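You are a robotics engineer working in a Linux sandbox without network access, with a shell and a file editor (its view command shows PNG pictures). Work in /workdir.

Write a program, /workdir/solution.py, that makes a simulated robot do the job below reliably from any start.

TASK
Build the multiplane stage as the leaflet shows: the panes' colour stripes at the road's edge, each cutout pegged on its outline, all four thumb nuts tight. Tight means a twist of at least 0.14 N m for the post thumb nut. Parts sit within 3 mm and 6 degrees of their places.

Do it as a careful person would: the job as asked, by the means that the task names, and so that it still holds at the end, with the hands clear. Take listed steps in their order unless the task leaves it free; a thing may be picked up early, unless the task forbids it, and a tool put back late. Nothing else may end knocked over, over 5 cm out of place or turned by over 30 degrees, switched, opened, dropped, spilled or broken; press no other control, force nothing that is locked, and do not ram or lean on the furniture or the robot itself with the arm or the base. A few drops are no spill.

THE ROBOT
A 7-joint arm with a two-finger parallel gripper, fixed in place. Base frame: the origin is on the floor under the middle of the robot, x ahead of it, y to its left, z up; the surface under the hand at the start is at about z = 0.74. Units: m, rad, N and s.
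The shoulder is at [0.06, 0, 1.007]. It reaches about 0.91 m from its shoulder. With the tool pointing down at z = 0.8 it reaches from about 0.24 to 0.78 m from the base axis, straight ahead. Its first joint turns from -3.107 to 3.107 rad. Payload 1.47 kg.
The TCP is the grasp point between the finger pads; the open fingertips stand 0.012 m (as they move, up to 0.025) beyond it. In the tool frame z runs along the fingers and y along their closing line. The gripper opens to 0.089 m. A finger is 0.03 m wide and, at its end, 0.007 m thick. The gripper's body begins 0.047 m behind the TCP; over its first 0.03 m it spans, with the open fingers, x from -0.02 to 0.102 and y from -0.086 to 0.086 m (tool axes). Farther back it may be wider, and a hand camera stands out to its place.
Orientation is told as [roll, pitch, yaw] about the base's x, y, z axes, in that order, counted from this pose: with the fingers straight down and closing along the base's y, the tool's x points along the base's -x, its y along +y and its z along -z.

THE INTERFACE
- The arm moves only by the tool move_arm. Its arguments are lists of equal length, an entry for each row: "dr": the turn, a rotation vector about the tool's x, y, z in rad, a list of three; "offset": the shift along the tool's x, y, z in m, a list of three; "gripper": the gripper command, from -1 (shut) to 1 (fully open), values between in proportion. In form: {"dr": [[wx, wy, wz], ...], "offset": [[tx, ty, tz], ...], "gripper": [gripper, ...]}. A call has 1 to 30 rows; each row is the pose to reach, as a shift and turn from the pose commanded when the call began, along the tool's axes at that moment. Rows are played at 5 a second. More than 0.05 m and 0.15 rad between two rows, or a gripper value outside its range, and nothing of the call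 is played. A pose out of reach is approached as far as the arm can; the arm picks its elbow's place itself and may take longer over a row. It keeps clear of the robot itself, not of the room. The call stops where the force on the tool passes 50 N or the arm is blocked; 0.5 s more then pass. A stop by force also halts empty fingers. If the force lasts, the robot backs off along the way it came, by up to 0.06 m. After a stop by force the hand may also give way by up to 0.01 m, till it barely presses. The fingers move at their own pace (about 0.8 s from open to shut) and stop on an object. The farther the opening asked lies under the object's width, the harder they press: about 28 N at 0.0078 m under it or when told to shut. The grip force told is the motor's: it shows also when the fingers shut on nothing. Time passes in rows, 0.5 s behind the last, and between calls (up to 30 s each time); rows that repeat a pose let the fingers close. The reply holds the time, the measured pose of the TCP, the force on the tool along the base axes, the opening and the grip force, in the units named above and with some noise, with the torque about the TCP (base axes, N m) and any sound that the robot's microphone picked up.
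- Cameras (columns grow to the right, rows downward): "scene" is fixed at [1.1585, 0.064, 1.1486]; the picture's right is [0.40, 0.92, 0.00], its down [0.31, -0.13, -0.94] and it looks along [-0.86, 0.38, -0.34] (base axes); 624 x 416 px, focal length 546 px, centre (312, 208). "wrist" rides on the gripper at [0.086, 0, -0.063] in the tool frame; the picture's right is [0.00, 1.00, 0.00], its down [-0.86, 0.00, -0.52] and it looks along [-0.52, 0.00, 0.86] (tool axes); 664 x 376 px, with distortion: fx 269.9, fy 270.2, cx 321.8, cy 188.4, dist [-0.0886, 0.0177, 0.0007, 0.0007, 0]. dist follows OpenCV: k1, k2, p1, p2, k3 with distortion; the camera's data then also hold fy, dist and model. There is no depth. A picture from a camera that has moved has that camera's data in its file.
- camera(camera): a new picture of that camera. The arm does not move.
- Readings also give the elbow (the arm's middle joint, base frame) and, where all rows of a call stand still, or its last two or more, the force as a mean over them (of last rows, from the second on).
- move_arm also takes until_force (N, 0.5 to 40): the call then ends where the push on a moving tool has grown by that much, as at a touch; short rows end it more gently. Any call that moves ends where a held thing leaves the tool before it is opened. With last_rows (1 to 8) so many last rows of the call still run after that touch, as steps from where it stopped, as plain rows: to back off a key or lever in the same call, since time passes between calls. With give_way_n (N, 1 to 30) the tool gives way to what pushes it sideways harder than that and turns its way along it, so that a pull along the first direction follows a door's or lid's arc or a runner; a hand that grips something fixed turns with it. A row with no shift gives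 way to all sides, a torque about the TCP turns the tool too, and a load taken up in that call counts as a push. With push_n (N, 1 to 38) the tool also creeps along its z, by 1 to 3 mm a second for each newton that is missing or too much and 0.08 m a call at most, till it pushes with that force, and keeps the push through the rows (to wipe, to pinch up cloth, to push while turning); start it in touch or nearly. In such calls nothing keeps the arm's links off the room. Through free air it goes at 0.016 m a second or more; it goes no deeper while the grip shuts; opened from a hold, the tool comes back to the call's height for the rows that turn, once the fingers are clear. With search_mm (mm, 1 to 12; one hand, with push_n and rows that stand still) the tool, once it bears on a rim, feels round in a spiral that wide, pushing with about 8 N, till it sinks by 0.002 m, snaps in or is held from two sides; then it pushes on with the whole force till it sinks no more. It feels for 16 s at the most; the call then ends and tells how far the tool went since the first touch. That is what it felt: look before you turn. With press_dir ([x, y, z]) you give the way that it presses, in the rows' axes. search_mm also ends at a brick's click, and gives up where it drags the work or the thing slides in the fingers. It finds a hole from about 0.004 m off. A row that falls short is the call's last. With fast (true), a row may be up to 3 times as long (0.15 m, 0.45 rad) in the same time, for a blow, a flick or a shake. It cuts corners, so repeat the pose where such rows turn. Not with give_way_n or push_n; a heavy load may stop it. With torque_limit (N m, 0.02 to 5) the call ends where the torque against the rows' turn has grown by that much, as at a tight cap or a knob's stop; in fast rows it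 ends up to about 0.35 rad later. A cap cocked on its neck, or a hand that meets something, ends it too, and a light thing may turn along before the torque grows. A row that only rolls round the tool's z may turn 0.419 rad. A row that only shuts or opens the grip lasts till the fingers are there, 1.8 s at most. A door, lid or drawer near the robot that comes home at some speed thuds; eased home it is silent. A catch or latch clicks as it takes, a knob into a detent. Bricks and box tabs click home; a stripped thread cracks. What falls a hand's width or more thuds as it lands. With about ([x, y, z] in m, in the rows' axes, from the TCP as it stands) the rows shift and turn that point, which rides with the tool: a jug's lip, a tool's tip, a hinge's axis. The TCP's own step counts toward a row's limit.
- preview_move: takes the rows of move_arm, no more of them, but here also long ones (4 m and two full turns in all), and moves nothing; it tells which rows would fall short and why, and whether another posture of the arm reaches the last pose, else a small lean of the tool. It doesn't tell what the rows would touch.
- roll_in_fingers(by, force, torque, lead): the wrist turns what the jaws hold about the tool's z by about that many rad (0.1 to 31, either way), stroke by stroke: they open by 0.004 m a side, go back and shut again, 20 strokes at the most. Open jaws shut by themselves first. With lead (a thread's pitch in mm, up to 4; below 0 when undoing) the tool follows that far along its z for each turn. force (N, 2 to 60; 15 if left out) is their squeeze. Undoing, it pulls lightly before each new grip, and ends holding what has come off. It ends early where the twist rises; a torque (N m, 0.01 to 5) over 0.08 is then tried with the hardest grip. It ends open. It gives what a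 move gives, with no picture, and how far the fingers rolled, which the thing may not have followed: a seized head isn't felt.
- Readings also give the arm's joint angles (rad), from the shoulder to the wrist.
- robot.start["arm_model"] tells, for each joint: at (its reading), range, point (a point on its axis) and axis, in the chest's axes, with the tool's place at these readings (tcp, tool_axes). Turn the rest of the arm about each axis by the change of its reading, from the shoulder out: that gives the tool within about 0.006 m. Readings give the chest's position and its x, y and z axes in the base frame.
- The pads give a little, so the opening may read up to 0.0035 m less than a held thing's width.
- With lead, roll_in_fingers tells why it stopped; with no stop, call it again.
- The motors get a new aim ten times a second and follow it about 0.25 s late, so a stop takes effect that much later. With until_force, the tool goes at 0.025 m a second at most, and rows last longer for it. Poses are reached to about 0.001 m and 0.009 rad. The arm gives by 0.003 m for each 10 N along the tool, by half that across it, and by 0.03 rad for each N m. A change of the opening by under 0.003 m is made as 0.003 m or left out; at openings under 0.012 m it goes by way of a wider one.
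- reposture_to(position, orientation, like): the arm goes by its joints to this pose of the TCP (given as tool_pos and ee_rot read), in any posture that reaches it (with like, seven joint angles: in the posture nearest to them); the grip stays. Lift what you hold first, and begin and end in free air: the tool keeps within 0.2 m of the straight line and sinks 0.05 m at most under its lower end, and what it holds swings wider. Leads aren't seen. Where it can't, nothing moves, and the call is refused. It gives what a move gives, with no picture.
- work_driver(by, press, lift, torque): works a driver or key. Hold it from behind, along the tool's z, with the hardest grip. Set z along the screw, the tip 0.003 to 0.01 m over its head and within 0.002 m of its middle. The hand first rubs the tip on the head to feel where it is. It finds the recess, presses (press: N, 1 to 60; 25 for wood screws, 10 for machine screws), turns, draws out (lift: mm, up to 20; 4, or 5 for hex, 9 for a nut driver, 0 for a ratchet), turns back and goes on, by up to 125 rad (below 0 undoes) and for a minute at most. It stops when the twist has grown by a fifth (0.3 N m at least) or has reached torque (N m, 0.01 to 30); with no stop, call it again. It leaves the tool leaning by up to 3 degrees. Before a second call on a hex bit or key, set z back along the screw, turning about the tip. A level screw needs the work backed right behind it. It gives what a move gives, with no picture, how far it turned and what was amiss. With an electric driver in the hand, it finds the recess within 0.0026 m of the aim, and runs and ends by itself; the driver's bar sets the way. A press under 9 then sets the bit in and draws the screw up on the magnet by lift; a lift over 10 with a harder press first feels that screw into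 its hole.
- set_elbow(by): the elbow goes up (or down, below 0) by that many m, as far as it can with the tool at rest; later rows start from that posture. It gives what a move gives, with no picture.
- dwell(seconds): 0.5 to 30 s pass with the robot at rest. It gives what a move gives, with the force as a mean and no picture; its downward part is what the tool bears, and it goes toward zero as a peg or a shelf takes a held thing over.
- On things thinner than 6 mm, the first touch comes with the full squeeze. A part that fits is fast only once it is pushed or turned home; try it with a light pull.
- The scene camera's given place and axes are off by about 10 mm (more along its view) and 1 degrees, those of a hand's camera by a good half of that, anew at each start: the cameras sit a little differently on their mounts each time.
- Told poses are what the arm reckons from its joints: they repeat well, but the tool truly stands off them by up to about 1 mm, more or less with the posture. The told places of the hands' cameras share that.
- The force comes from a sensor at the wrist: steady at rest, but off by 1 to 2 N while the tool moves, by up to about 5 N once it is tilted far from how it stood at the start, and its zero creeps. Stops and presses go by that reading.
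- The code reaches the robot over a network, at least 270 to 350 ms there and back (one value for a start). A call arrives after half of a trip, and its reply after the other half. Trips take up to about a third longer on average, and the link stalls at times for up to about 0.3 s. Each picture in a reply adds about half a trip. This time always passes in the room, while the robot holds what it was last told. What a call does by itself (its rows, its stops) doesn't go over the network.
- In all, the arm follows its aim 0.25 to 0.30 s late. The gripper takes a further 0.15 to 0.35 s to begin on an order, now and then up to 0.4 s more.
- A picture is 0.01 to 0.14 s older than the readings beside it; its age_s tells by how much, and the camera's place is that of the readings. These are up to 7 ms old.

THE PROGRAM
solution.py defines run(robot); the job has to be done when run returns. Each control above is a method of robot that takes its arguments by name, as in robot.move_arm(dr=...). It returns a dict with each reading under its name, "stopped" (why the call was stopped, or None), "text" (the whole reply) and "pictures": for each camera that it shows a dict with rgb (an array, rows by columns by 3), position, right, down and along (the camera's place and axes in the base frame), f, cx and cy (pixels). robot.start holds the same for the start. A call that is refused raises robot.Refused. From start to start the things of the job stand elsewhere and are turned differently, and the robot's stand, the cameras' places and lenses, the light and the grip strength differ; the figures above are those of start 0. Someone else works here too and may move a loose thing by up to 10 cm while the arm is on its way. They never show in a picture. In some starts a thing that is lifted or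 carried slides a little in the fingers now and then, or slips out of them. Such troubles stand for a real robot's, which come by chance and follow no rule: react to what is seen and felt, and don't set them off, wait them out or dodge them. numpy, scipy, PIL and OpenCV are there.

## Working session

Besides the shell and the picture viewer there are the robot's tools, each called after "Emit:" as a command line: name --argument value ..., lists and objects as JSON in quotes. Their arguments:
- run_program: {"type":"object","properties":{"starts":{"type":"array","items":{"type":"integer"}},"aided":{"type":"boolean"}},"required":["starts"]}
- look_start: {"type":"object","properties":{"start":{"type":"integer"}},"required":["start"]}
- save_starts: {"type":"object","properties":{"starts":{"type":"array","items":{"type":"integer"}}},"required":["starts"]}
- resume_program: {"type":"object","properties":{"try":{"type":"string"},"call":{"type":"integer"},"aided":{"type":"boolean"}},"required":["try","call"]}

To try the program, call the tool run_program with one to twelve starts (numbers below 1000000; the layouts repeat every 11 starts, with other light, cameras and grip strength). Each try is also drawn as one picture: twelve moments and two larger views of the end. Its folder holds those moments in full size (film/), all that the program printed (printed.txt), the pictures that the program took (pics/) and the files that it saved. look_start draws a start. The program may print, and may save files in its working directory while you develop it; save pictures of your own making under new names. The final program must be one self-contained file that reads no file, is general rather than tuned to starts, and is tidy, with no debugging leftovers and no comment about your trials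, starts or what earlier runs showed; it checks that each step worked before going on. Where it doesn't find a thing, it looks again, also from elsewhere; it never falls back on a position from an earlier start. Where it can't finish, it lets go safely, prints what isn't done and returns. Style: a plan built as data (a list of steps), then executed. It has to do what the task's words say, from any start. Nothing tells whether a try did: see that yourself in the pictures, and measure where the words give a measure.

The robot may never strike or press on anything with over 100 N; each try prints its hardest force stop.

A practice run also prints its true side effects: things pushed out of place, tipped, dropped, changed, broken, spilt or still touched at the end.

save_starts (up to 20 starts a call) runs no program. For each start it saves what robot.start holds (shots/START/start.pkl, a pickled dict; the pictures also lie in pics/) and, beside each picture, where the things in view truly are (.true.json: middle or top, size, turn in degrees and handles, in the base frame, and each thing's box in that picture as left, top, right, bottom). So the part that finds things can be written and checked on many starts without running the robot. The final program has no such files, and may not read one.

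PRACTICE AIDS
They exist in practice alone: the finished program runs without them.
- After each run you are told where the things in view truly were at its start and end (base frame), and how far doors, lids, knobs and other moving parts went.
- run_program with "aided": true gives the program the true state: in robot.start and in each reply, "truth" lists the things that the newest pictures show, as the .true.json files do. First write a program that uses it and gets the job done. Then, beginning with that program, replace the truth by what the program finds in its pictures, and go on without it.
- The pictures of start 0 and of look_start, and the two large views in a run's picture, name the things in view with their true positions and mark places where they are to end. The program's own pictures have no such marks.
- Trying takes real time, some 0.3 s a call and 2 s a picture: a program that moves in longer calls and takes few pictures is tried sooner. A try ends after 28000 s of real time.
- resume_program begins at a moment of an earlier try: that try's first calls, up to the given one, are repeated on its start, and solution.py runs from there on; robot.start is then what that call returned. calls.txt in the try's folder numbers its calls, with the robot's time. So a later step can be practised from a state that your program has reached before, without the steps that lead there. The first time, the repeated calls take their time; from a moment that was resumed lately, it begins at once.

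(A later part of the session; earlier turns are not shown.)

```bash
cd /workdir; cat src/30_arm* src/40_world*
```

```text
# ---------------------------------------------------------------- the arm

FINGERS_DOWN = np.diag([-1.0, 1.0, -1.0])
MOUNT = pose((0.086, 0, -0.063), [[0, -0.8558, -0.5173], [1, 0, 0], [0, -0.5173, 0.8558]])
SHOULDER = np.array([0.06, 0.0, 1.007])
UPPER_ARM, FOREARM, FOREARM_DROOP, WRIST_OFFSET, HAND_LENGTH = 0.2976, 0.3511, 12.8 * DEG, 0.076, 0.2467
FULL_OPENING, FINGER_WIDTH = 0.089, 0.030
# A finger's thickness between two distances from its tip, and the corners of the gripper's parts, in mm.
FINGER_PROFILE = np.array([(7, 0, 5), (10, 5, 10), (14, 10, 24), (18, 24, 36), (22, 36, 45), (28, 45, 52),
                           (40, 52, 59), (53, 59, 110)]) * MM
BODY_BOXES = np.array([((-22, -53, -80), (22, 53, -46)), ((-32, -53, -100), (32, 53, -62)),
                       ((-58, -20, -125), (0, 20, -80)), ((-42, -53, -290), (42, 53, -100)),
                       ((66, -20, -100), (112, 20, -50)), ((30, -8, -145), (95, 8, -75))]) * MM
FELL_SHORT = "the arm fell short"


class Trouble(Exception):
    """A step did not come off."""


class Rethink(Trouble):
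    """A step has to be planned anew, though nothing has been touched."""


def tool_axes(yaw, lean=0.0, roll=0.0):
    """Fingers down at this yaw, leaning towards the camera's side, and rolled towards one finger."""
    return Rotation.from_euler("yxz", (lean, roll, yaw)).as_matrix() @ FINGERS_DOWN


def tool_yaw(T):
    return yaw_of(T[:3, :3] @ FINGERS_DOWN)


def bearing(point):
    return np.arctan2(point[1] - SHOULDER[1], point[0] - SHOULDER[0])


def tip_reach(opening):
    """How far the fingertips stand beyond the TCP."""
    return np.sqrt(0.056 ** 2 - ((opening - 0.017) / 2) ** 2) - 0.0313


def wrist_pose(T):
    """The reach to spare for a tool pose, and about where the last joint then stands."""
    flange = T[:3, 3] - HAND_LENGTH * T[:3, 2] - SHOULDER
    outward = unit(flange - (flange @ T[:3, 2]) * T[:3, 2])
    spare = UPPER_ARM + FOREARM - np.linalg.norm(flange - WRIST_OFFSET * outward)
    return spare, np.arctan2(-outward @ T[:3, 1], outward @ T[:3, 0])


def wrist_swing(T):
    """About how far the forearm has to roll for a tool pose, with the elbow up."""
    flange = T[:3, 3] - HAND_LENGTH * T[:3, 2] - SHOULDER
    wrist = flange - WRIST_OFFSET * unit(flange - (flange @ T[:3, 2]) * T[:3, 2])
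    span, ahead = np.linalg.norm(wrist), unit(wrist * (1, 1, 0))
    pitch = (np.arcsin(wrist[2] / span) - FOREARM_DROOP
             - np.arccos(np.clip((span ** 2 + FOREARM ** 2 - UPPER_ARM ** 2) / (2 * span * FOREARM), -1, 1)))
    return abs(np.arctan2(T[:3, 2] @ np.cross(UP, ahead), T[:3, 2] @ (np.sin(pitch) * ahead - np.cos(pitch) * UP)))


def can_reach(T, spare=0.004, twist=2.5):
    left, angle = wrist_pose(T)
    return left >= spare and abs(angle) <= twist


def drawn_in(T, spare=0.006):
    """The pose, shifted towards the robot as far as is needed to reach it."""
    for _ in range(4):
        missing = spare - wrist_pose(T)[0]
        if missing > 0:
            towards = unit((T[:3, 3] - HAND_LENGTH * T[:3, 2] - SHOULDER) * (1, 1, 0))
            T = nudged(T, -missing * towards)
    return T


def unwound_yaw(T):
    """The tool's yaw, counted so that it changes evenly within the range of the last joint."""
    middle = bearing(T[:3, 3] - HAND_LENGTH * T[:3, 2]) - np.pi
    return middle + wrap(tool_yaw(T) - middle)


def finger_boxes(opening):
    """The fingers as boxes in the tool's frame."""
    thickness, start, end = FINGER_PROFILE.T
    tip, inner, half = tip_reach(opening), np.full(len(start), opening / 2), np.full(len(start), FINGER_WIDTH / 2)
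    outer = np.minimum(inner + thickness, 0.087)
    return np.vstack([np.stack([np.c_[-half, low, tip - end], np.c_[half, high, tip - start]], 1)
                      for low, high in ((inner, outer), (-outer, -inner))])


def hand_boxes(opening):
    return np.vstack([finger_boxes(opening), BODY_BOXES])


def upward(T):
    """The way up within the plane of the pads."""
    return unit(UP - T[2, 1] * T[:3, 1])


def lowest(T, boxes):
    """The height of the lowest corner of boxes that ride with the pose."""
    return T[2, 3] + (boxes * T[2, :3]).min(1).sum(1).min()


def overlook(point, yaw, lean, distance):
    """A tool pose whose camera sees the point from this far, clear of the fingers."""
    for yaw, lean in [(yaw, lean)] + [(bearing(point) - np.pi, more * DEG) for more in (20, 30, 40, 50)]:
        axes = tool_axes(yaw, lean)
        T = pose(point - axes @ apply(MOUNT, distance * unit((0, -0.17, 1))), axes)
        if can_reach(T, spare=-0.03):
            break
    return drawn_in(T)


def between(A, B, pivot=(0, 0, 0), step=0.04, turn=0.13):
    """Tool poses from A to B. The pivot, a point that rides with the tool, goes straight."""
    yaw_a, yaw_b = unwound_yaw(A), unwound_yaw(B)
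    lean_a, lean_b = (flat(0, 0, 0, -yaw)[:3, :3] @ T[:3, :3] for yaw, T in ((yaw_a, A), (yaw_b, B)))
    tilt, start, end = rotvec(lean_a.T @ lean_b), apply(A, pivot), apply(B, pivot)
    angle = np.hypot(yaw_b - yaw_a, np.linalg.norm(tilt))
    count = int(max(1, np.ceil((np.linalg.norm(end - start) + angle * np.linalg.norm(pivot)) / step),
                    np.ceil(angle / turn)))
    poses = []
    for share in np.arange(1, count) / count:
        axes = flat(0, 0, 0, yaw_a + share * (yaw_b - yaw_a))[:3, :3] @ lean_a @ pose(turn=share * tilt)[:3, :3]
        poses.append(pose(start + share * (end - start) - axes @ pivot, axes))
    return poses + [B]


class Arm:
    """Moves by poses in the base frame, and keeps track of the pose last commanded."""

    def __init__(self, robot):
        self.robot, self.reading = robot, robot.start
        self.eye, self.gain, self.bias = np.eye(4), 1.0, np.zeros(6)
        self.width, self.mount_readings = FULL_OPENING, []
        self.first_view = self.look()
        self.aim = self.T

    @property
    def told(self):
        return pose(self.reading["tool_pos"], Rotation.from_euler("xyz", self.reading["ee_rot"]).as_matrix() @ FINGERS_DOWN)

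    @property
    def T(self):
        return nudged(self.told, self.bias[:3], self.bias[3:])

    @property
    def opening(self):
        return self.reading["opening"]

    @property
    def roll(self):
        return self.reading["joint angles"][6]

    @property
    def twist(self):
        """The torque on the tool against its roll."""
        return -self.T[:3, 2] @ self.reading["ft_torque"]

    def told_mount(self, view):
        """The camera's told pose on the tool. It may lie off along the view, which shows apart from
        the readings' own offset as the hand is turned."""
        self.mount_readings.append((view.told[:3, 2], difference(view.told @ inv(MOUNT), self.told)[:3]))
        along, off = np.transpose(self.mount_readings[:20], (1, 0, 2))
        weights = along - 0.98 * along.mean(0)
        return MOUNT @ flat(0, 0, np.sum(weights * off) / np.sum(weights * along))

    def view_of(self, picture):
        view = View(picture, self.eye)
        view.image, view.tool = view.image * self.gain, view.told @ inv(self.told_mount(view))
        self.bias = difference(view.tool, self.told)
        return view.hidden_by(view.tool, np.vstack([finger_boxes(self.opening + MM), BODY_BOXES[:1]]))

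    def look(self):
        return self.view_of(self.robot.camera(camera="wrist")["pictures"]["wrist"])

    def adopt(self, reply):
        """Takes over the reply of a call that moved the tool by itself."""
        self.reading = reply
        self.aim = self.T
        return reply

    def play(self, poses, **options):
        """One call that plays the poses as rows."""
        rows = [inv(self.aim) @ T for T in poses]
        grip = float(np.clip(2 * self.width / FULL_OPENING - 1, -1, 1))
        self.reading = self.robot.move_arm(dr=[rotvec(row).tolist() for row in rows],
                                           offset=[row[:3, 3].tolist() for row in rows],
                                           gripper=[grip] * len(rows), **options)
        start, self.aim = self.aim, poses[-1]
        way = self.aim[:3, 3] - start[:3, 3]
        if self.reading["stopped"]:
            self.aim = nudged(start, unit(way) * (unit(way) @ (self.T[:3, 3] - start[:3, 3])))
        error = difference(self.T, self.aim)
        if np.linalg.norm(error[:3]) > 4 * MM or np.linalg.norm(error[3:]) > 0.025:
            log("off aim", error * 1000, self.reading["text"][-420:-120])
            self.aim = self.T
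            return self.reading["stopped"] or (FELL_SHORT if "out of reach" in self.reading["text"] else None)
        if not options and np.linalg.norm(way) > 0.03:
            self.aim = nudged(self.aim, 0.2 * error[:3], 0.2 * error[3:])
        return self.reading["stopped"]

    def follow(self, poses, **options):
        """Goes through closely spaced poses; returns why it was stopped, or None."""
        while poses:
            poses = between(self.aim, poses[0], step=0.049, turn=0.148) + poses[1:]
            stop = self.play(poses[:24], **options)
            if stop:
                return stop
            poses = poses[24:]
        return None

    def roll_to(self, angle, lead=0.0, **options):
        """Rolls the hand till its last joint stands at about the angle, going ahead by the lead for
        each turn; returns how far it rolled."""
        start, joint = self.T, self.roll
        turns = np.linspace(0, angle - joint, int(abs(angle - joint) / 0.4) + 2)[1:]
        self.play([self.aim @ flat(0, 0, lead * turn / (2 * np.pi), turn) for turn in turns], **options)
        return self.roll - joint + wrap(yaw_of(inv(start) @ self.T) - self.roll + joint)

    def straighten(self):
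        """Brings the elbow back over the line to the hand if it has drifted aside. The hand has to be in free air."""
        q, T = self.reading["joint angles"], self.T
        heading = bearing(T[:3, 3] - HAND_LENGTH * T[:3, 2])
        if max(abs(q[0] - heading), abs(q[2])) > 0.7:
            like = [float(angle) for angle in (heading, q[1] * np.cos(q[2]), 0, q[3], 0, q[5], wrist_pose(T)[1])]
            self.move(drawn_in(raised(self.aim, 0.03)))
            try:
                self.adopt(self.robot.reposture_to(position=self.reading["tool_pos"], orientation=self.reading["ee_rot"], like=like))
            except self.robot.Refused:
                self.adopt(self.robot.set_elbow(by=0.2))
            log("straightened", q, self.reading["joint angles"], self.reading["stopped"])

    def move(self, *goals, pivot=(0, 0, 0), step=0.04, **options):
        """Goes through the goals in straight lines, drawing in what lies out of reach between them."""
        poses = [self.aim]
        for goal in goals:
            leg = between(poses[-1], goal, pivot, step)
            for T in [drawn_in(T, 0.002) for T in leg[:-1]] + [goal]:
                poses += between(poses[-1], T, step=0.049, turn=0.148)
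        return self.follow(poses[1:], **options)

    def slide(self, shift, force, step):
        """Shifts the tool slowly; tells whether it met something on the way."""
        count = int(np.ceil(np.linalg.norm(shift) / step))
        poses = [nudged(self.aim, np.asarray(shift) * k / count) for k in range(1, count + 1)]
        return self.follow(poses, until_force=force) is not None

    def set_opening(self, width):
        self.width = width
        self.follow([self.aim] * 2)

    def wait(self):
        self.reading = self.robot.dwell(seconds=0.5)

    def settle(self, goal, points, tolerance=0.45 * MM, tries=6):
        """Brings the points, which ride with the tool, sideways onto their places for the goal pose.
        The joints stick over short ways, so each correction is run up to from above."""
        for _ in range(tries):
            error = np.linalg.norm((apply(self.T, points) - apply(goal, points))[:, :2], axis=1).max()
            if error < tolerance and abs(self.T[2, 3] - goal[2, 3]) < 1.5 * MM:
                break
            miss, offset = difference(goal, self.T), difference(self.aim, self.T)
            aim = nudged(self.aim, miss[:3] - 0.4 * offset[:3], miss[3:] - 0.4 * offset[3:])
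            self.move(nudged(aim, (0, 0, 3 * MM), (0, 0, 0.012)), aim)
        return error


# ---------------------------------------------------------------- what stands where

STAGE_Z = MAT_Z + PLATE_THICKNESS * MM
BLOCK_HEIGHT = 8 * MM
LEAFLET_FOOT, LEAFLET_LEAN = 0.115, 62 * DEG
ROOM, LEAST_ROOM = 6 * MM, 1.5 * MM


class Part:
    """A part of the kit. `seat` is its place on the stage once it is built in."""

    def __init__(self, shape, T, seat=None):
        self.shape, self.T, self.seat, self.pegs_known = shape, T, seat, not shape.hides_pegs

    @property
    def points(self):
        return apply(self.T, self.shape.body)


class World:
    """The stage, the parts and the ground, as they were last seen; where which grips have failed, and
    where a close look has lately shown that a part is not."""

    def __init__(self, stage):
        self.stage, self.parts, self.failures, self.refuted = stage, [], [], deque(maxlen=9)
        self.ground, self.mat = np.zeros((0, 3)), None

    @property
    def built(self):
        return [part for part in self.parts if part.seat is not None]

    @property
    def loose(self):
        return [part for part in self.parts if part.seat is None]

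    @property
    def missing(self):
        return Counter(SHAPES[step.part] for step in PLAN) - Counter(part.shape for part in self.parts)

    @property
    def clear_height(self):
        """The height at which the hand and its load pass over everything."""
        return max([STAGE_Z + POST_HEIGHT * MM] + [apply(part.T, part.shape.hull)[:, 2].max() for part in self.loose]) + 0.03

    def besides(self, part):
        return [other for other in self.parts if other is not part]

    def move_stage(self, stage):
        self.stage = stage
        for part in self.built:
            part.T = stage @ part.seat

    def chart_ground(self, search):
        """Maps the table, the mat, and the wooden blocks on which panes and cutouts wait."""
        chart = search.chart(MAT_Z)
        green = ndimage.binary_opening(chart.layer("mat") > 100, iterations=3)
        labels = ndimage.label(green)[0]
        cells = np.argwhere(green & (np.bincount(labels.ravel())[labels] > 800))[:, ::-1]
        if len(cells) < 5000:
            raise Trouble("the mat was not found")
        outline = np.rint(cv2.boxPoints(cv2.minAreaRect(cells.astype(np.float32)))).astype(np.int32)
        mat = cv2.fillConvexPoly(np.zeros(green.shape, np.uint8), outline, 1) > 0
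        xy = chart.points[..., :2]
        solid = [part.points[:, :2] for part in self.parts if part.shape.kind != "pane"]
        covered = cKDTree(np.vstack(solid + [apply(self.stage, SHAPES["base"].body)[:, :2]])).query(xy)[0] < 5 * MM
        wood = search.chart(MAT_Z + BLOCK_HEIGHT).layer("wood") > 80
        blocks = ndimage.binary_opening(wood & ndimage.binary_erosion(mat, iterations=4) & ~covered, np.ones((2, 2)))
        self.ground = np.dstack([xy, np.where(mat, MAT_Z, TABLE_Z) + blocks * BLOCK_HEIGHT]).reshape(-1, 3)
        self.mat = cKDTree(xy[ndimage.binary_erosion(mat, iterations=2)])

    def on_mat(self, points):
        return self.mat.query(points[:, :2], distance_upper_bound=CELL)[0] < CELL

    def block(self, T, shape):
        """Notes that something stands where the shape would lie at this pose."""
        self.ground = np.vstack([self.ground, apply(raised(T, 0.01), shape.body)])

    def grounds(self, shape, anywhere):
        """The heights of what a loose part is likely to lie on, or may lie on at all."""
        grounds = [MAT_Z + BLOCK_HEIGHT] if shape.kind == "pane" else [MAT_Z + MM, TABLE_Z + MM]
        if anywhere:
            grounds += [MAT_Z + 0.013, MAT_Z + 0.03] + sorted({part.T[2, 3].round(2) for part in self.built})[-3:]
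            grounds += [self.stage[2, 3] + POST_HEIGHT * MM] * (shape.kind != "cutout")
        return grounds

    def height_of(self, shape, T):
        """How far a shape at this pose is over the mat or the table."""
        points = apply(T, shape.body)
        return (points[:, 2] - np.where(self.on_mat(points), MAT_Z, TABLE_Z)).min()

    def settled(self, shape, T):
        """A fitted pose without its noise, and not sunk into the ground."""
        T = resting(shape, T)
        return raised(T, np.clip(-self.height_of(shape, T), 0, 2 * MM))

    def could_lie(self, shape, T, others):
        """Whether a part could lie at this pose among the others: not sunk, not afloat, and not in the leaflet."""
        height, leeway = self.height_of(shape, T), 5 * MM if shape.kind == "cutout" else 2 * shape.radius
        if height < -6 * MM or self.intrusion(T, shape.bounds) > leeway or overlaps(shape, T, others):
            return False
        if height < BLOCK_HEIGHT + 5 * MM:
            return True
        things = np.vstack([apply(self.stage, SHAPES["base"].body)] + [part.points for part in others])
        return gap_to(T, shape.bounds + [[-3 * MM], [3 * MM]], things) < ROOM

    def is_perched(self, part):
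        """Whether a part lies on the stage's base or on another part."""
        points = part.points
        under = np.vstack([apply(self.stage, SHAPES["base"].body)] + [other.points for other in self.besides(part)])
        under = under[under[:, 2] < points[:, 2].mean()]
        return np.mean(cKDTree(under[:, :2]).query(points[:, :2])[0] < 2.5 * MM) > 0.1

    def after(self, steps):
        """The world as it will be when these steps are done."""
        world, names = copy.copy(self), [step.part for step in steps]
        world.parts = self.built + [part for part in self.loose
                                    if names.count(part.shape.name) < sum(other.shape is part.shape for other in self.loose)]
        for step in steps:
            world.parts.append(Part(SHAPES[step.part], self.stage @ seat_of(step), seat_of(step)))
        return world

    def intrusion(self, T, boxes=BODY_BOXES):
        """How far boxes that ride with the pose reach into the room where the leaflet may lean."""
        wall = self.stage @ pose((0, LEAFLET_FOOT, 0), (LEAFLET_LEAN, 0, 0))
        return max(0.0, -lowest(inv(wall) @ T, boxes))

    def obstacles(self, near, without=None):
        """Points on all that stands about a place."""
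        points = [self.ground[np.abs(self.ground[:, :2] - near[:2]).max(1) < 0.15],
                  apply(self.stage, SHAPES["base"].body)] + [part.points for part in self.besides(without)]
        points = np.vstack(points)
        return points[np.linalg.norm(points[:, :2] - near[:2], axis=1) < 0.36]


def gap_to(T, boxes, points):
    """How near boxes that ride with the pose come to the points, up to ROOM."""
    local = apply(inv(T), points[points[:, 2] > lowest(T, boxes) - ROOM])
    local = local[((local > boxes[:, 0].min(0) - ROOM) & (local < boxes[:, 1].max(0) + ROOM)).all(1), None]
    outside = np.maximum(boxes[:, 0] - local, local - boxes[:, 1])
    return np.linalg.norm(np.maximum(outside, 0), axis=2).min(initial=ROOM)


def hand_gap(poses, opening, points, under):
    """How near the hand comes to the points at any of the poses. What stays so far under the fingers doesn't count for them."""
    fingers, gap = finger_boxes(opening), ROOM
    for T in poses:
        gap = min(gap, gap_to(T, fingers, points[points[:, 2] > lowest(T, fingers) - under]), gap_to(T, BODY_BOXES, points))
        if gap == 0:
            break
    return gap
```

```bash
cd /workdir; cat src/50_grips*
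```

```text
# ---------------------------------------------------------------- choosing grips

RELEASE_GAP, STANDOFF, DEEPEST_DROP = 7 * MM, 0.04, 7 * MM
EASY, UNTURNED, UNDER_WAY, DISC_TIP, STEEPEST = 5.0, 20.0, 0.1, 21 * DEG, 66.5 * DEG
Way = namedtuple("Way", "grasp flip lean depth gap shift skew roll level", defaults=[0, 0, False])


class Grip:
    """A way to take a part that lies face up at T. `tool` is the tool's pose for it, `opening` that
    of the fingers on their way in, and `holds` are the poses that the part may then have in the
    tool: skewed fingers turn it into line as they shut."""

    way_in = lift = UP

    def __init__(self, way, T):
        grasp, lean, roll = way.grasp, way.lean, way.roll
        self.way, self.width = way, grasp.width
        self.opening = grasp.width / np.cos(way.skew) + 0.034 * abs(np.tan(way.skew)) + way.depth * abs(np.sin(roll)) + way.gap
        from_corner = min(FINGER_WIDTH / 2, 0.3 * way.depth / max(abs(np.sin(lean)), 1e-6))
        contact = np.array([np.sign(lean) * (from_corner - FINGER_WIDTH / 2) + way.shift, 0, tip_reach(grasp.width)])
        sunk = (way.depth - (from_corner + np.sign(lean) * way.shift) * abs(np.sin(lean))
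                - (grasp.width / 2 + 7 * MM) * abs(np.sin(roll)))
        frame = flat(*(apply(T, grasp.point) - apply(flat(0, 0, 0, yaw_of(T)), grasp.point)), yaw_of(T)) if way.level else T
        yaw = grasp.angle + (way.flip - 0.5) * np.pi
        self.tool, *aligned = (frame @ pose(grasp.point - sunk * UP - axes @ contact, axes) for axes in (
            tool_axes(yaw + way.skew, lean, roll), tool_axes(yaw, lean, roll), tool_axes(yaw, lean)))
        self.holds = [inv(tool) @ T for tool in aligned[:2 if roll else 1]]

    def lying(self, part, hold):
        """How the part is to be set down on the plane z = 0. A cutout stays tipped as it is, and a
        disc is tipped so that it falls over its pegs and shows their line."""
        shape = part.shape
        if shape.hides_pegs:
            line = 0 if part.pegs_known else np.arctan2(hold[1, 1], hold[1, 0])
            return shape.lying(slanted([DISC_TIP / DEG], [line / DEG - 90])[0])
        return shape.lying(-part.T[2, :3] if shape.kind == "cutout" else -UP)


class TurningGrip(Grip):
    """A way to take a part by a handle, however it lies, so as to set it down nearer to face up."""

    def __init__(self, way, T):
        handle = way.grasp
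        closing = T[:3, :3] @ handle.axis * (1 - 2 * way.flip)
        axes = tool_axes(np.arctan2(-closing[0], closing[1]), way.lean, np.arcsin(closing[2]))
        self.way, self.width, self.opening = way, handle.width, handle.width + way.gap
        self.tool = pose(apply(T, handle.point) - axes @ (way.shift, 0, tip_reach(handle.width) - way.depth), axes)
        self.holds = [inv(self.tool) @ T]

    def best_rest(self, shape, T, hold):
        """The cheapest (cost, direction that points down, drop) with which to let go of what was taken from T."""
        costs, downs = map(np.array, zip(*shape.rests, (UNTURNED, -T[2, :3])))
        in_tool = downs @ hold[:3, :3].T
        hand = (hand_boxes(self.width + RELEASE_GAP) * in_tool[:, None, None]).max(2).sum(2).max(1)
        drops = np.maximum(hand + 1.7 * MM - (in_tool @ apply(hold, shape.hull).T).max(1), 0)
        leans = np.arccos(np.clip(in_tool[:, 2], -1, 1))
        costs = costs + drops / (2.5 * MM) + (leans / (50 * DEG)) ** 2 + 50 * ((drops > DEEPEST_DROP) | (leans > STEEPEST))
        return costs.min(), downs[costs.argmin()], drops[costs.argmin()]

    def lying(self, part, hold):
        _, down, drop = self.best_rest(part.shape, part.T, hold)
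        return raised(part.shape.lying(down), drop)


def grip_for(way, T):
    return (TurningGrip if isinstance(way.grasp, Handle) else Grip)(way, T)


@cache
def ways_to_grip(shape, fetching):
    """The ways to grip a shape that lies face up, as (cost, way). A part that is only fetched to a
    better place may be taken more steeply and askew."""
    leans = {"riser": [0, 10, 20, 30], "pane": [0, 10, 20], "cutout": [0, 10, 20, 30, 40], "nut": [0, 2, 4, 6, 8, 11]}[shape.kind]
    depths = {1.0: 0, 0.68: 3.0 if shape.kind == "pane" else 1.5}
    shifts, skews, rolls, levels = [0], [0], [0], [False]
    if fetching:
        leans = [0, 10, 20, 30, 40, 47, 54, 60]
        if shape.kind == "nut":
            depths, shifts = {1.4: 0, 1.0: 0.3}, [0, 8, -8]
        elif shape.kind == "pane":
            skews = [0, 10, -10, 20, -20]
        elif shape.kind == "riser":
            depths, skews, rolls = {1.2: 0, 1.0: 0.5}, [0, 15, -15, 30, -30, 45, -45], [0, 10, -10, 20, -20]
        else:
            depths, levels = {2.0: 0.5, 1.6: 0.5, 1.3: 0.5, 1.0: 0, 0.72: 1.5}, [False, True]
    ways = []
    for grasp, flip, lean, depth, gap, shift, skew, roll, level in itertools.product(
            shape.grasps, (0, 1), leans + [-lean for lean in leans[1:5]], depths, (12, 7), shifts, skews, rolls, levels):
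        cost = (grasp.cost / (3 if fetching else 1) + abs(lean) / 12 + (lean / 40) ** 2 + 0.2 * (lean < 0) + depths[depth]
                + 0.1 * (gap < 12) + abs(shift) / 8 + abs(skew) * shape.radius / 0.9 + abs(roll) / 3 + level * (1 + 3 * (depth < 1.2)))
        ways.append((cost, Way(grasp, flip, lean * DEG, grasp.depth * depth, gap * MM, shift * MM, skew * DEG, roll * DEG, level)))
    return ways


def ways_to_turn(shape, T):
    """The ways to grip a shape at T by its handles, as (cost, way). Steep fingers touch it with a corner of their pads."""
    ways = []
    for handle in shape.handles:
        slope = abs(T[2, :3] @ handle.axis)
        for flip, lean, depth, shift in itertools.product((0, 1), (0, 15, 30, 40, 50, 58, 65, -15, -28, -37), (14, 9, 5, 3, 1.5),
                                                          (0, 6, -6, 10, -10, 12.5, -12.5)) if slope < 0.67 else []:
            grip = TurningGrip(Way(handle, flip, lean * DEG, depth * MM, 12 * MM, shift * MM), T)
            if lowest(grip.tool, finger_boxes(grip.width)) > TABLE_Z:
                cost = handle.cost + 2 * slope + (lean / 50) ** 2 + 4.5 / depth + (shift / 11) ** 2 + grip.best_rest(shape, T, grip.holds[0])[0]
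                ways += [(cost, grip.way), (cost + 0.1, grip.way._replace(gap=7 * MM))] * int(cost < 50)
    return ways


class Site:
    """The surroundings of a place, with what it costs to work there. Plans keep the whole of
    their margins; work under way may use up most of them."""

    def __init__(self, world, part, T, margin=1.0):
        self.world, self.part, self.shape, self.T, self.margin, self.known = world, part, part.shape, T, margin, {}

    @cached_property
    def others(self):
        return self.world.obstacles(self.T[:3, 3], self.part)

    @cached_property
    def everything(self):
        return np.vstack([self.others, apply(self.T, self.shape.body)])

    @cached_property
    def overhead(self):
        return self.others[self.others[:, 2] > apply(self.T, self.shape.hull)[:, 2].max() + 8 * MM]

    def gap(self, poses, opening, points):
        return hand_gap(poses, opening, points, 1.2 * MM * self.margin)

    def crowding(self, gap):
        return np.inf if gap < LEAST_ROOM * self.margin else 4 * (1 - gap / ROOM) ** 2 + (1 - gap / ROOM)

    def strain(self, tool):
        """The cost of a tool pose near the end of the arm's range, or near the leaflet."""
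        spare, twist = wrist_pose(tool)
        if spare < 3 * MM * self.margin or abs(twist) > 2.85 - 0.3 * self.margin or -tool[2, 2] < np.cos(STEEPEST) - 0.1 * (1 - self.margin):
            return np.inf
        swing = 2.5 * np.clip(wrist_swing(tool) - 1.2, 0, 1) if spare > 0.06 else 0
        return max(0, 1 - spare / 0.015) + max(0, abs(twist) - 2.0) + 0.05 * abs(twist) + swing + 200 * self.world.intrusion(tool)

    def taking(self, grip):
        """The cost of taking the part with a grip; also settles its way in and the direction of its lift."""
        tool, back = grip.tool, -grip.tool[:3, 2]

        def entering(direction):
            return self.crowding(self.gap([nudged(tool, by * direction) for by in (0, 0.01, 0.025, STANDOFF)], grip.opening, self.everything))

        def lifting(direction):
            shifts = [6 * MM * UP + by * direction for by in (0, 0.015, 0.03, 0.05, 0.08)]
            return self.crowding(min(
                self.gap([tool] + [nudged(tool, shift) for shift in shifts], grip.width, self.others),
                self.gap([nudged(tool, STANDOFF * grip.way_in + by * direction) for by in (0.02, 0.045)], grip.opening, self.others),
                *(gap_to(nudged(self.T, shift), self.shape.bounds, self.overhead) for shift in shifts)))

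        cost = self.strain(tool)
        if cost == np.inf or self.crowding(self.gap([tool], grip.opening, self.everything)) == np.inf:
            return np.inf
        extra, _, grip.way_in = min((entering(way) + 0.3 * k, k, way) for k, way in enumerate((back, upward(tool))))
        more, _, grip.lift = min((lifting(way), k, way) for k, way in enumerate((UP, back)))
        return cost + extra + more

    def lowering(self, tool, width, entry):
        """The cost of lowering the tool to a pose from over the entry height, and of opening it there."""
        key = (np.round(tool, 3) + 0.0).tobytes()
            cost = self.strain(tool) + self.strain(raised(tool, entry + 5 * MM))
            if cost < np.inf:
                way_down = [raised(tool, by) for by in (0, 0.008, 0.02, 0.035, 0.055)]
                cost += self.crowding(min(self.gap(way_down, width + RELEASE_GAP, self.others), self.gap([tool], width, self.others)))
            self.known[key] = cost

    def seating(self, hold, width, entry):
        """The cheapest (cost, yaw) at which the part, held at `hold`, goes into its seat here."""
        folds = self.shape.folds or 24
        return min((self.lowering(self.T @ flat(0, 0, 0, yaw) @ inv(hold), width, entry), yaw)
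                   for yaw in 2 * np.pi * np.arange(folds) / folds)


def choose_grip(world, part, step=None, T=None, limit=np.inf, seat=None):
    """The cheapest (cost, grip) that takes a part from T to its seat for the step; without a step,
    one that only fetches or turns it."""
    site, best = Site(world, part, part.T if T is None else T), (limit, None)
    seat = seat or step and Site(world, part, world.stage @ seat_of(step))
    ways = ways_to_grip(part.shape, step is None) if tilt_of(site.T) < FALLEN else []
    if step is None and tilt_of(site.T) > 0.45:
        ways = ways + ways_to_turn(part.shape, site.T)
    if step and part.shape.kind == "nut":
        needed = max(0, 4 * MM - wrist_pose(raised(seat.T, 0.032) @ pose(turn=FINGERS_DOWN))[0]) / HAND_LENGTH
        ways = [(cost, way) for cost, way in ways if abs(way.lean) < needed + 2 * DEG * bool(needed) + 1e-6]
    for cost, way in sorted(ways, key=lambda way: way[0]):
        if cost >= best[0]:
            break
        cost += sum(0.7 + 2.5 * (failed.flip == way.flip and abs(failed.lean - way.lean) < 0.2) for place, failed in world.failures
                    if failed.grasp is way.grasp and np.linalg.norm(place - site.T[:3, 3]) < 0.02)
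        grip = grip_for(way, site.T)
        cost += site.taking(grip)
        if step and cost < best[0]:
            cost += seat.seating(grip.holds[0], grip.width, entry_of(step))[0]
        if cost < best[0]:
            best = cost, grip
    return best


def resting_places(world, part, lying):
    """Poses at which a part could be set down for a new grip: a pane on the tips of the posts,
    beside its holes, and other parts on the open mat, with more room if they may fall over."""
    shape = part.shape
    if shape.kind == "pane":
        return [world.stage @ flat(x, 0, POST_HEIGHT * MM + shape.height, yaw) for yaw in (0, np.pi) for x in (-0.012, 0.012)]
    lying, unsteady = nudged(lying, -shape.middle(lying) * (1, 1, 0)), tilt_of(part.T) > FALLEN
    things = [world.ground[world.ground[:, 2] > MAT_Z + MM], apply(world.stage, SHAPES["base"].body)]
    things += [world.ground[world.ground[:, 2] < MAT_Z - MM]] * int(unsteady) + [other.points for other in world.besides(part)]
    things, places = cKDTree(np.vstack(things)[:, :2]), []
    middles = world.mat.data[::11]
    for middle in middles[things.query(middles)[0] > 17 * MM]:
        for turn in np.arange(0, 360 / (shape.folds or 360) if abs(lying[2, 2]) > 0.99 else 360, 45) * DEG:
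            T = flat(*middle, MAT_Z, yaw_of(world.stage) + turn) @ lying
            footprint = apply(T, shape.body[::7])
            room = things.query(footprint[:, :2])[0].min()
            if room > 7 * MM and world.on_mat(footprint).all():
                places.append((np.linalg.norm(middle - world.stage[:2, 3]) - 12 * min(room, 0.045 if unsteady else 0.025), T))
    return [T for _, T in sorted(places, key=lambda place: place[0])]


def landed(shape, T):
    """About how a part comes to lie that is let go at T."""
    if (0.6 if shape.kind == "cutout" else 0.1) < tilt_of(T) < 1.25:
        return flat(*shape.middle(T)[:2], MAT_Z + shape.height, yaw_of(T))
    return resting(shape, T)


def choose_rest(world, part, grip, hold, step, later):
    """Where to set down a part that is held at `hold`, so that in the world `later` it can be taken
    to its seat or, failing that, be turned further."""
    seat, best, passed = Site(later, part, later.stage @ seat_of(step)), (np.inf, None), []
    for T in resting_places(world, part, grip.lying(part, hold)):
        if any(np.linalg.norm(T[:3, 3] - other[:3, 3]) < 0.025 and np.abs(T - other).max() < 0.3 for other in passed):
            continue
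        cost, yaw = Site(world, part, T).seating(hold, grip.width, 0)
        if cost < EASY:
            passed.append(T)
            T = T @ flat(0, 0, 0, yaw)
            then = landed(part.shape, T)
            if tilt_of(then) < FALLEN:
                cost, patience = cost + choose_grip(later, part, step, then, min(best[0], 2 * EASY), seat)[0], 6
            else:
                cost, patience = cost + choose_grip(world, part, None, then, UNTURNED)[0], 0.25
            best = min(best, (cost, T), key=lambda place: place[0])
            if best[0] < 1 + len(passed) / patience or len(passed) > 60:
                break
    return best[1]
```

```bash
cd /workdir; cat src/60_scout*
```

```text
# ---------------------------------------------------------------- getting about and looking

# Rounds of places on the stage to look at, each with the hand's turn; the later ones only when a part is missing.
SURVEY = [([(0, .03), (-.27, .03), (-.28, -.12), (-.05, -.12), (.17, -.12), (.39, -.12), (.29, .03)], -90),
          ([(.45, 0), (.4, -.2), (.13, -.2), (.1, .02), (-.1, .02), (-.13, -.2), (-.4, -.2), (-.45, 0)], -130)]
WATCHED_MIDDLE, WATCHED_SIZE = flat(0, -0.07, 0), (1.25, 0.6)
# How a load may have slid between the pads: mm sideways and down, and its turn.
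SLIDES = [(0, 0, 0), (0, 4, 0), (0, 8, 0), (0, 0, 0.12), (0, 0, -0.12), (0, 3, 0.3), (0, 3, -0.3), (4, 0, 0), (-4, 0, 0)]


class Scout:
    """Takes the hand about over the table, and keeps the world as its camera sees it."""

    def __init__(self, robot):
        self.arm, self.world = Arm(robot), World(None)
        self.held = self.hold = self.gripped = None

    def headroom(self, T):
        """How far the hand and its load are, at a tool pose, over the height at which they clear everything."""
        low = lowest(T, hand_boxes(self.arm.width))
        return (min(low, lowest(T @ self.hold, self.held.shape.bounds)) if self.held else low) - self.world.clear_height

    def aloft(self, T, direction=UP):
        return drawn_in(nudged(T, direction * max(0, -self.headroom(T)) / max(direction[2], 0.4)))

    def check_load(self, stop=None):
        """Notes it when the load has left the fingers."""
        if self.held and stop:
            self.arm.wait()
        if self.held and self.arm.opening < 3 * MM:
            part, self.held = self.held, None
            self.lose(part, "slipped out of the fingers")

    def lose(self, part, how):
        self.world.parts.remove(part)
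        raise Trouble(f"the {part.shape.name} {how}")

    def go(self, *goals, **options):
        stop = self.arm.move(*goals, **options)
        self.check_load(stop)
        if stop:
            raise (Rethink if stop == FELL_SHORT else Trouble)(stop)

    def rise(self, direction=UP, step=0.025):
        if self.headroom(self.arm.aim) < -3 * MM:
            self.go(self.aloft(self.arm.aim, direction), step=step)

    def travel(self, goal):
        """Goes up, over everything, and down to the goal."""
        self.rise()
        over = self.aloft(goal)
        for last_try in (False, True):
            try:
                self.go(*map(self.aloft, between(self.arm.aim, over, self.hold[:3, 3] if self.held else (0, 0, 0))), step=0.048)
                break
            except Rethink:
                if last_try:
                    raise
            finally:
                self.arm.straighten()
        if np.linalg.norm(difference(self.arm.aim, goal)) > 1.5 * MM:
            self.go(goal, step=0.02)

    def look_from(self, T):
        """A view from this tool pose, or from as near to it as the arm gets."""
        with suppress(Rethink):
            self.travel(T)
        return self.arm.look()

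    def look_at(self, point, yaw, distance=0.3, lean=20 * DEG):
        return self.look_from(self.aloft(overlook(point, yaw, lean, distance)))

    def look_closely(self, shape, T, yaw):
        """A slanting view of a shape that may lie at T, from as near as the things about it allow."""
        point, boxes = shape.middle(T), hand_boxes(self.arm.width) + [[-0.015], [0.015]]
        things = np.vstack([self.world.obstacles(point), apply(raised(T, 0.01), shape.body)])
        for distance in np.arange(0.14 + shape.radius, 0.4, 0.02):
            tool = overlook(point, yaw, -15 * DEG, distance)
            if self.headroom(tool) > 0 or not self.world.intrusion(tool, boxes) and all(
                    gap_to(raised(tool, by), boxes, things) == ROOM for by in (0, 0.03, 0.06)):
                return self.look_from(tool)
        return self.look_at(point, yaw)

    def masked(self, view, parts, without=None):
        """The view without what the load and these parts hide."""
        if self.held and self.held is not without:
            view = view.hidden_by(view.tool @ self.hold, self.held.shape.boxes)
        for part in parts:
            if part is not without and part is not self.held:
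                view = view.hidden_by(part.T, part.shape.boxes)
        return view

    def find_stage(self):
        """Finds the stage's base, first where the pictures at hand show it and then all round."""
        base, arm = SHAPES["base"], self.arm
        hints = [place for view in (View(arm.robot.start["pictures"]["scene"]), arm.first_view)
                 for place in Search([view], flat(*view.on_level(view.centre, STAGE_Z)), (1.2, 1.2)).find(base, -UP, MAT_Z, 1)]
        places = [T[:3, 3] for _, T in sorted(hints, key=lambda place: -place[0])]
        places += [apply(flat(*SHOULDER[:2], STAGE_Z, angle * DEG), (0.55, 0, 0)) for angle in (80, 40, 0, -40, -80, -120, 120)]
        for place in places:
            view = self.look_at(place, bearing(place) - np.pi)
            for score, T in Search([view], flat(*place), (0.8, 0.8)).find(base, -UP, MAT_Z, 1):
                log("stage hint", score, T)
                if score > 0.28:
                    views = [self.look_at(T[:3, 3], bearing(T[:3, 3]) + turn * DEG, 0.23, lean * DEG)
                             for turn, lean in ((90, 20), (135, -10), (225, -10), (270, 20))]
                    if self.calibrate(T, views + [view], (16, 16, 12, 12, 8, 6, 4, 3, 2, 2, 2)):
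                        return views
        raise Trouble("the stage's base was not found")

    def calibrate(self, T, views, reaches):
        """Fits the base, and with it the camera's mount; tells whether that worked."""
        fit = fit_edges(SHAPES["base"].edges, T, views, (0.02, 0.02, 3 * MM, 0.001, 0.001, 0.1), reaches,
                        eye_sigma=[6 * MM] * 3 + [0.012] * 3)
        log("calibrate", fit.score, fit.T, difference(self.arm.eye, np.eye(4)) * 1000)
        if fit.score > DOUBTFUL:
            self.world.move_stage(fit.T)
        else:
            self.arm.eye[:] = np.eye(4)
        return fit.score > DOUBTFUL

    def look_round(self, places, turn):
        stage = self.world.stage
        return [self.look_at(apply(stage, (x, y, 0)), yaw_of(stage) + turn * DEG) for x, y in places]

    def first_survey(self):
        """Finds the stage, sets the camera's mount and brightness right, and finds the parts."""
        self.arm.roll_to(0)
        close_views = self.find_stage()
        views = self.look_round(*SURVEY[0])
        if not self.calibrate(self.world.stage, close_views + views, (4, 3, 2, 2, 2)):
            raise Trouble("the stage's base was lost from sight")
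        chart = Chart(views, self.world.stage @ flat(0, -0.065, MAT_Z - STAGE_Z), (0.66, 0.27))
        self.arm.gain = float(sum(PALETTE["mat"][0]) / np.median(chart.colours[chart.shown], axis=0).sum())
        for view in views:
            view.image = view.image * self.arm.gain
        self.find_parts(views, tidy=True)

    def survey(self):
        """Finds the stage again, sees which loose parts still lie where they did, and finds the others."""
        views = self.look_round(*SURVEY[0])
        self.relocate_stage(views)
        for part in self.world.loose:
            near = [self.masked(view, self.world.parts, part) for view in best_views(views, part.T[:3, 3], 3)]
            fit = sighting(part.shape, part.T, near, (2 * MM, 2 * MM, MM, 0.03, 0.03, 0.04), (4, 3, 2, 2))
            if fit.merit > DOUBTFUL or fit.score > CLEAR:
                part.T = self.world.settled(part.shape, fit.T)
            elif fit.count > 10:
                log("gone", part.shape.name, fit.merit, fit.score)
                self.world.parts.remove(part)
        self.find_parts(views, tidy=False)

    def find_parts(self, views, tidy):
        """Picks the missing parts out of the views, and looks from elsewhere for those that aren't in them."""
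        world = self.world
        for places, turn in [([], 0)] + SURVEY[1:]:
            views = views + self.look_round(places, turn)
            search = Search([self.masked(view, world.built) for view in views], world.stage @ WATCHED_MIDDLE, WATCHED_SIZE)
            world.chart_ground(search)
            for shape in sorted(world.missing, key=lambda shape: -shape.radius):
                self.hunt(search, shape, tidy and not places)
            if not world.missing:
                break
        log("missing", [shape.name for shape in world.missing])
        world.chart_ground(search)

    def hunt(self, search, shape, tidy):
        """Adds the missing parts of a shape to the world. On a tidy table they lie face up, and a
        clear fit is enough; otherwise each likely place is looked at closely."""
        world, doubtful, looks = self.world, [], 0

        def is_free(T):
            return world.could_lie(shape, T, world.parts) and not overlaps(shape, T, [part for part in world.refuted if part.shape is shape])

        for fit in candidates(search, shape, shape.face_up if tidy else shape.downs, world.grounds(shape, not tidy), is_free):
            log("found", shape.name, fit.merit, inv(world.stage) @ fit.T)
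            plain = tidy and fit.merit > CLEAR - 0.08 and (shape.kind == "cutout" or tilt_of(fit.T) < 0.2)
            seen = fit if plain else self.inspect(shape, fit.T)
            if seen and (plain or seen.merit > CLEAR):
                world.parts.append(Part(shape, world.settled(shape, seen.T)))
            else:
                looks, doubtful = looks + 1, doubtful + [(seen, Part(shape, fit.T))] * bool(seen)
                world.refuted.append(Part(shape, fit.T))
            if not world.missing[shape] or looks == 3:
                break
        for seen, guess in sorted(doubtful, key=lambda pair: 0.08 * (world.height_of(shape, pair[0].T) > 0.013) - pair[0].merit):
            if world.missing[shape] and not overlaps(shape, seen.T, world.parts):
                world.parts.append(Part(shape, world.settled(shape, seen.T)))
                world.refuted.remove(guess)

    def inspect(self, shape, guess, without=None):
        """Looks from three sides at a part that may lie any way up about the guess; returns its fit, or None."""
        world, middle, others = self.world, shape.middle(guess), self.world.besides(without)
        yaws = sorted(bearing(middle) - np.array([60, 180, 300]) * DEG, reverse=wrist_pose(self.arm.aim)[1] < 0)
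        views = [self.masked(self.look_closely(shape, guess, yaw), others) for yaw in yaws]
        search = Search(views, flat(*middle), [2 * shape.radius + 0.13] * 2)
        fit = scrutinise(search, shape, guess, world.grounds(shape, True), lambda T: world.could_lie(shape, T, others))
        log("INSPECT", shape.name, *([fit.merit, fit.score, marks_seen(shape, fit.T, views), inv(world.stage) @ fit.T] if fit else []))
        return fit if fit and fit.merit > DOUBTFUL else None

    def fit_stage(self, T, views, sigma, reaches):
        """Fits the base near T, through what is built on it."""
        built = [Part(part.shape, T @ part.seat) for part in self.world.built]
        return fit_edges(SHAPES["base"].edges, T, [self.masked(view, built) for view in views],
                         (sigma, sigma, 0.3 * MM, 0.001, 0.001, 5 * sigma), reaches)

    def follow_stage(self, view):
        """Takes up a small shift of the stage."""
        stage = self.world.stage
        fit = self.fit_stage(stage, [view], 1.5 * MM, (4, 3, 2, 2))
        log("stage", fit.score, fit.count, difference(fit.T, stage) * 1000)
        if fit.score < 0.3:
            raise Trouble("the stage isn't where it was")
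        self.world.move_stage(fit.T)

    def relocate_stage(self, views):
        """Finds the stage again, wherever it may have been pushed."""
        stage = self.world.stage
        guesses = [stage] + [T for _, T in Search(views, stage, (0.55, 0.55)).find(SHAPES["base"], -UP, MAT_Z, 3)]
        views = best_views(views, stage[:3, 3], 4)
        fits = [self.fit_stage(self.fit_stage(T, views, 8 * MM, (8, 6, 4, 3)).T, views, 2 * MM, (3, 2, 2)) for T in guesses]
        fit = max(fits, key=lambda fit: fit.score)
        log("relocate", [round(fit.score, 2) for fit in fits], difference(fit.T, stage) * 1000)
        if fit.score < 0.3:
            raise Trouble("the stage was lost from sight")
        self.world.move_stage(fit.T)

    def refit(self, part, views):
        """Fits a loose part in close views. It has to lie about where it was thought to, in the newest too."""
        shape, views = part.shape, [self.masked(view, self.world.parts, part) for view in views]
        fit = sighting(shape, part.T, views, (3 * MM, 3 * MM, 1.5 * MM, 0.04, 0.04, 0.05))
        if fit.count < 10:
            return
        if fit.merit < CLEAR:
            log("refit first", fit.merit, fit.score)
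            loose = examine(shape, part.T, views, 12)
            fit = loose if loose.merit > fit.merit + 0.15 else fit
        newest = fit_edges(shape.edges, fit.T, views[-1:], (0.5 * MM,) * 3 + (0.005,) * 3, (2, 2))
        log("refit", shape.name, fit.merit, fit.score, newest.score, difference(fit.T, part.T) * 1000, "tilt", tilt_of(fit.T) / DEG)
        if fit.merit < DOUBTFUL and fit.score < 0.45 or newest.count > 10 and newest.score < 0.28:
            self.lose(part, "isn't where it was")
        part.T = self.world.settled(shape, fit.T)

    def refit_hold(self, view, askew=False):
        """Fits the load in the fingers. Its distance from the camera is hard to tell, so it is taken to sit as
        it was gripped, or to have slid straight down, unless it was gripped askew or isn't seen so.
        The hand's shadow spoils the colours, so only the edges count."""
        tool, up = view.tool, upward(view.tool)
        axes = np.c_[np.cross(tool[:3, 1], up), tool[:3, 1], up]
        pads = pose(apply(tool, (0, 0, tip_reach(self.arm.opening) - 4 * MM)), axes)
        gripped = [tool @ hold for hold in self.gripped]
        slides = [pads @ pose((x * MM, 0, -z * MM), (0, turn, 0)) @ inv(pads) @ gripped[0] for x, z, turn in SLIDES]

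        def best(guesses, shifts, turns, reaches=(10, 8, 6, 4, 3, 2, 2)):
            fits = [fit_edges(self.held.shape.edges, T, [view], np.r_[np.array(shifts) * MM, turns], reaches, axes=axes) for T in guesses]
            return max(fits, key=lambda fit: fit.score * min(1, fit.count / 15))

        fit = kept = best(gripped, (0.6, 0.6, 0.8), (0.012, 0.02, 0.012), (5, 4, 3, 2, 2))
        slid = best(slides[:1 if kept.score > 0.7 else -2], (0.6, 0.8, 4), (0.03, 0.15, 0.02))
        log("hold", kept.score, difference(inv(tool) @ kept.T, self.gripped[0]) * 1000, "slid", slid.score, difference(inv(tool) @ slid.T, self.gripped[0]) * 1000)
        fit = slid if slid.score > fit.score + 0.1 else fit
        if askew or fit.score < 0.35:
            moved = best(slides + gripped[1:], (4, 1.5, 4), (0.04, 0.15, 0.04))
            log("moved", moved.score, difference(inv(tool) @ moved.T, self.gripped[0]) * 1000)
            fit = moved if moved.score > fit.score + (0.1 if askew else 0.2) else fit
        self.hold = inv(tool) @ fit.T if fit.score > 0.2 else self.gripped[0]
        if fit is not kept or len(self.gripped) > 1:
            self.gripped = [self.hold]
```

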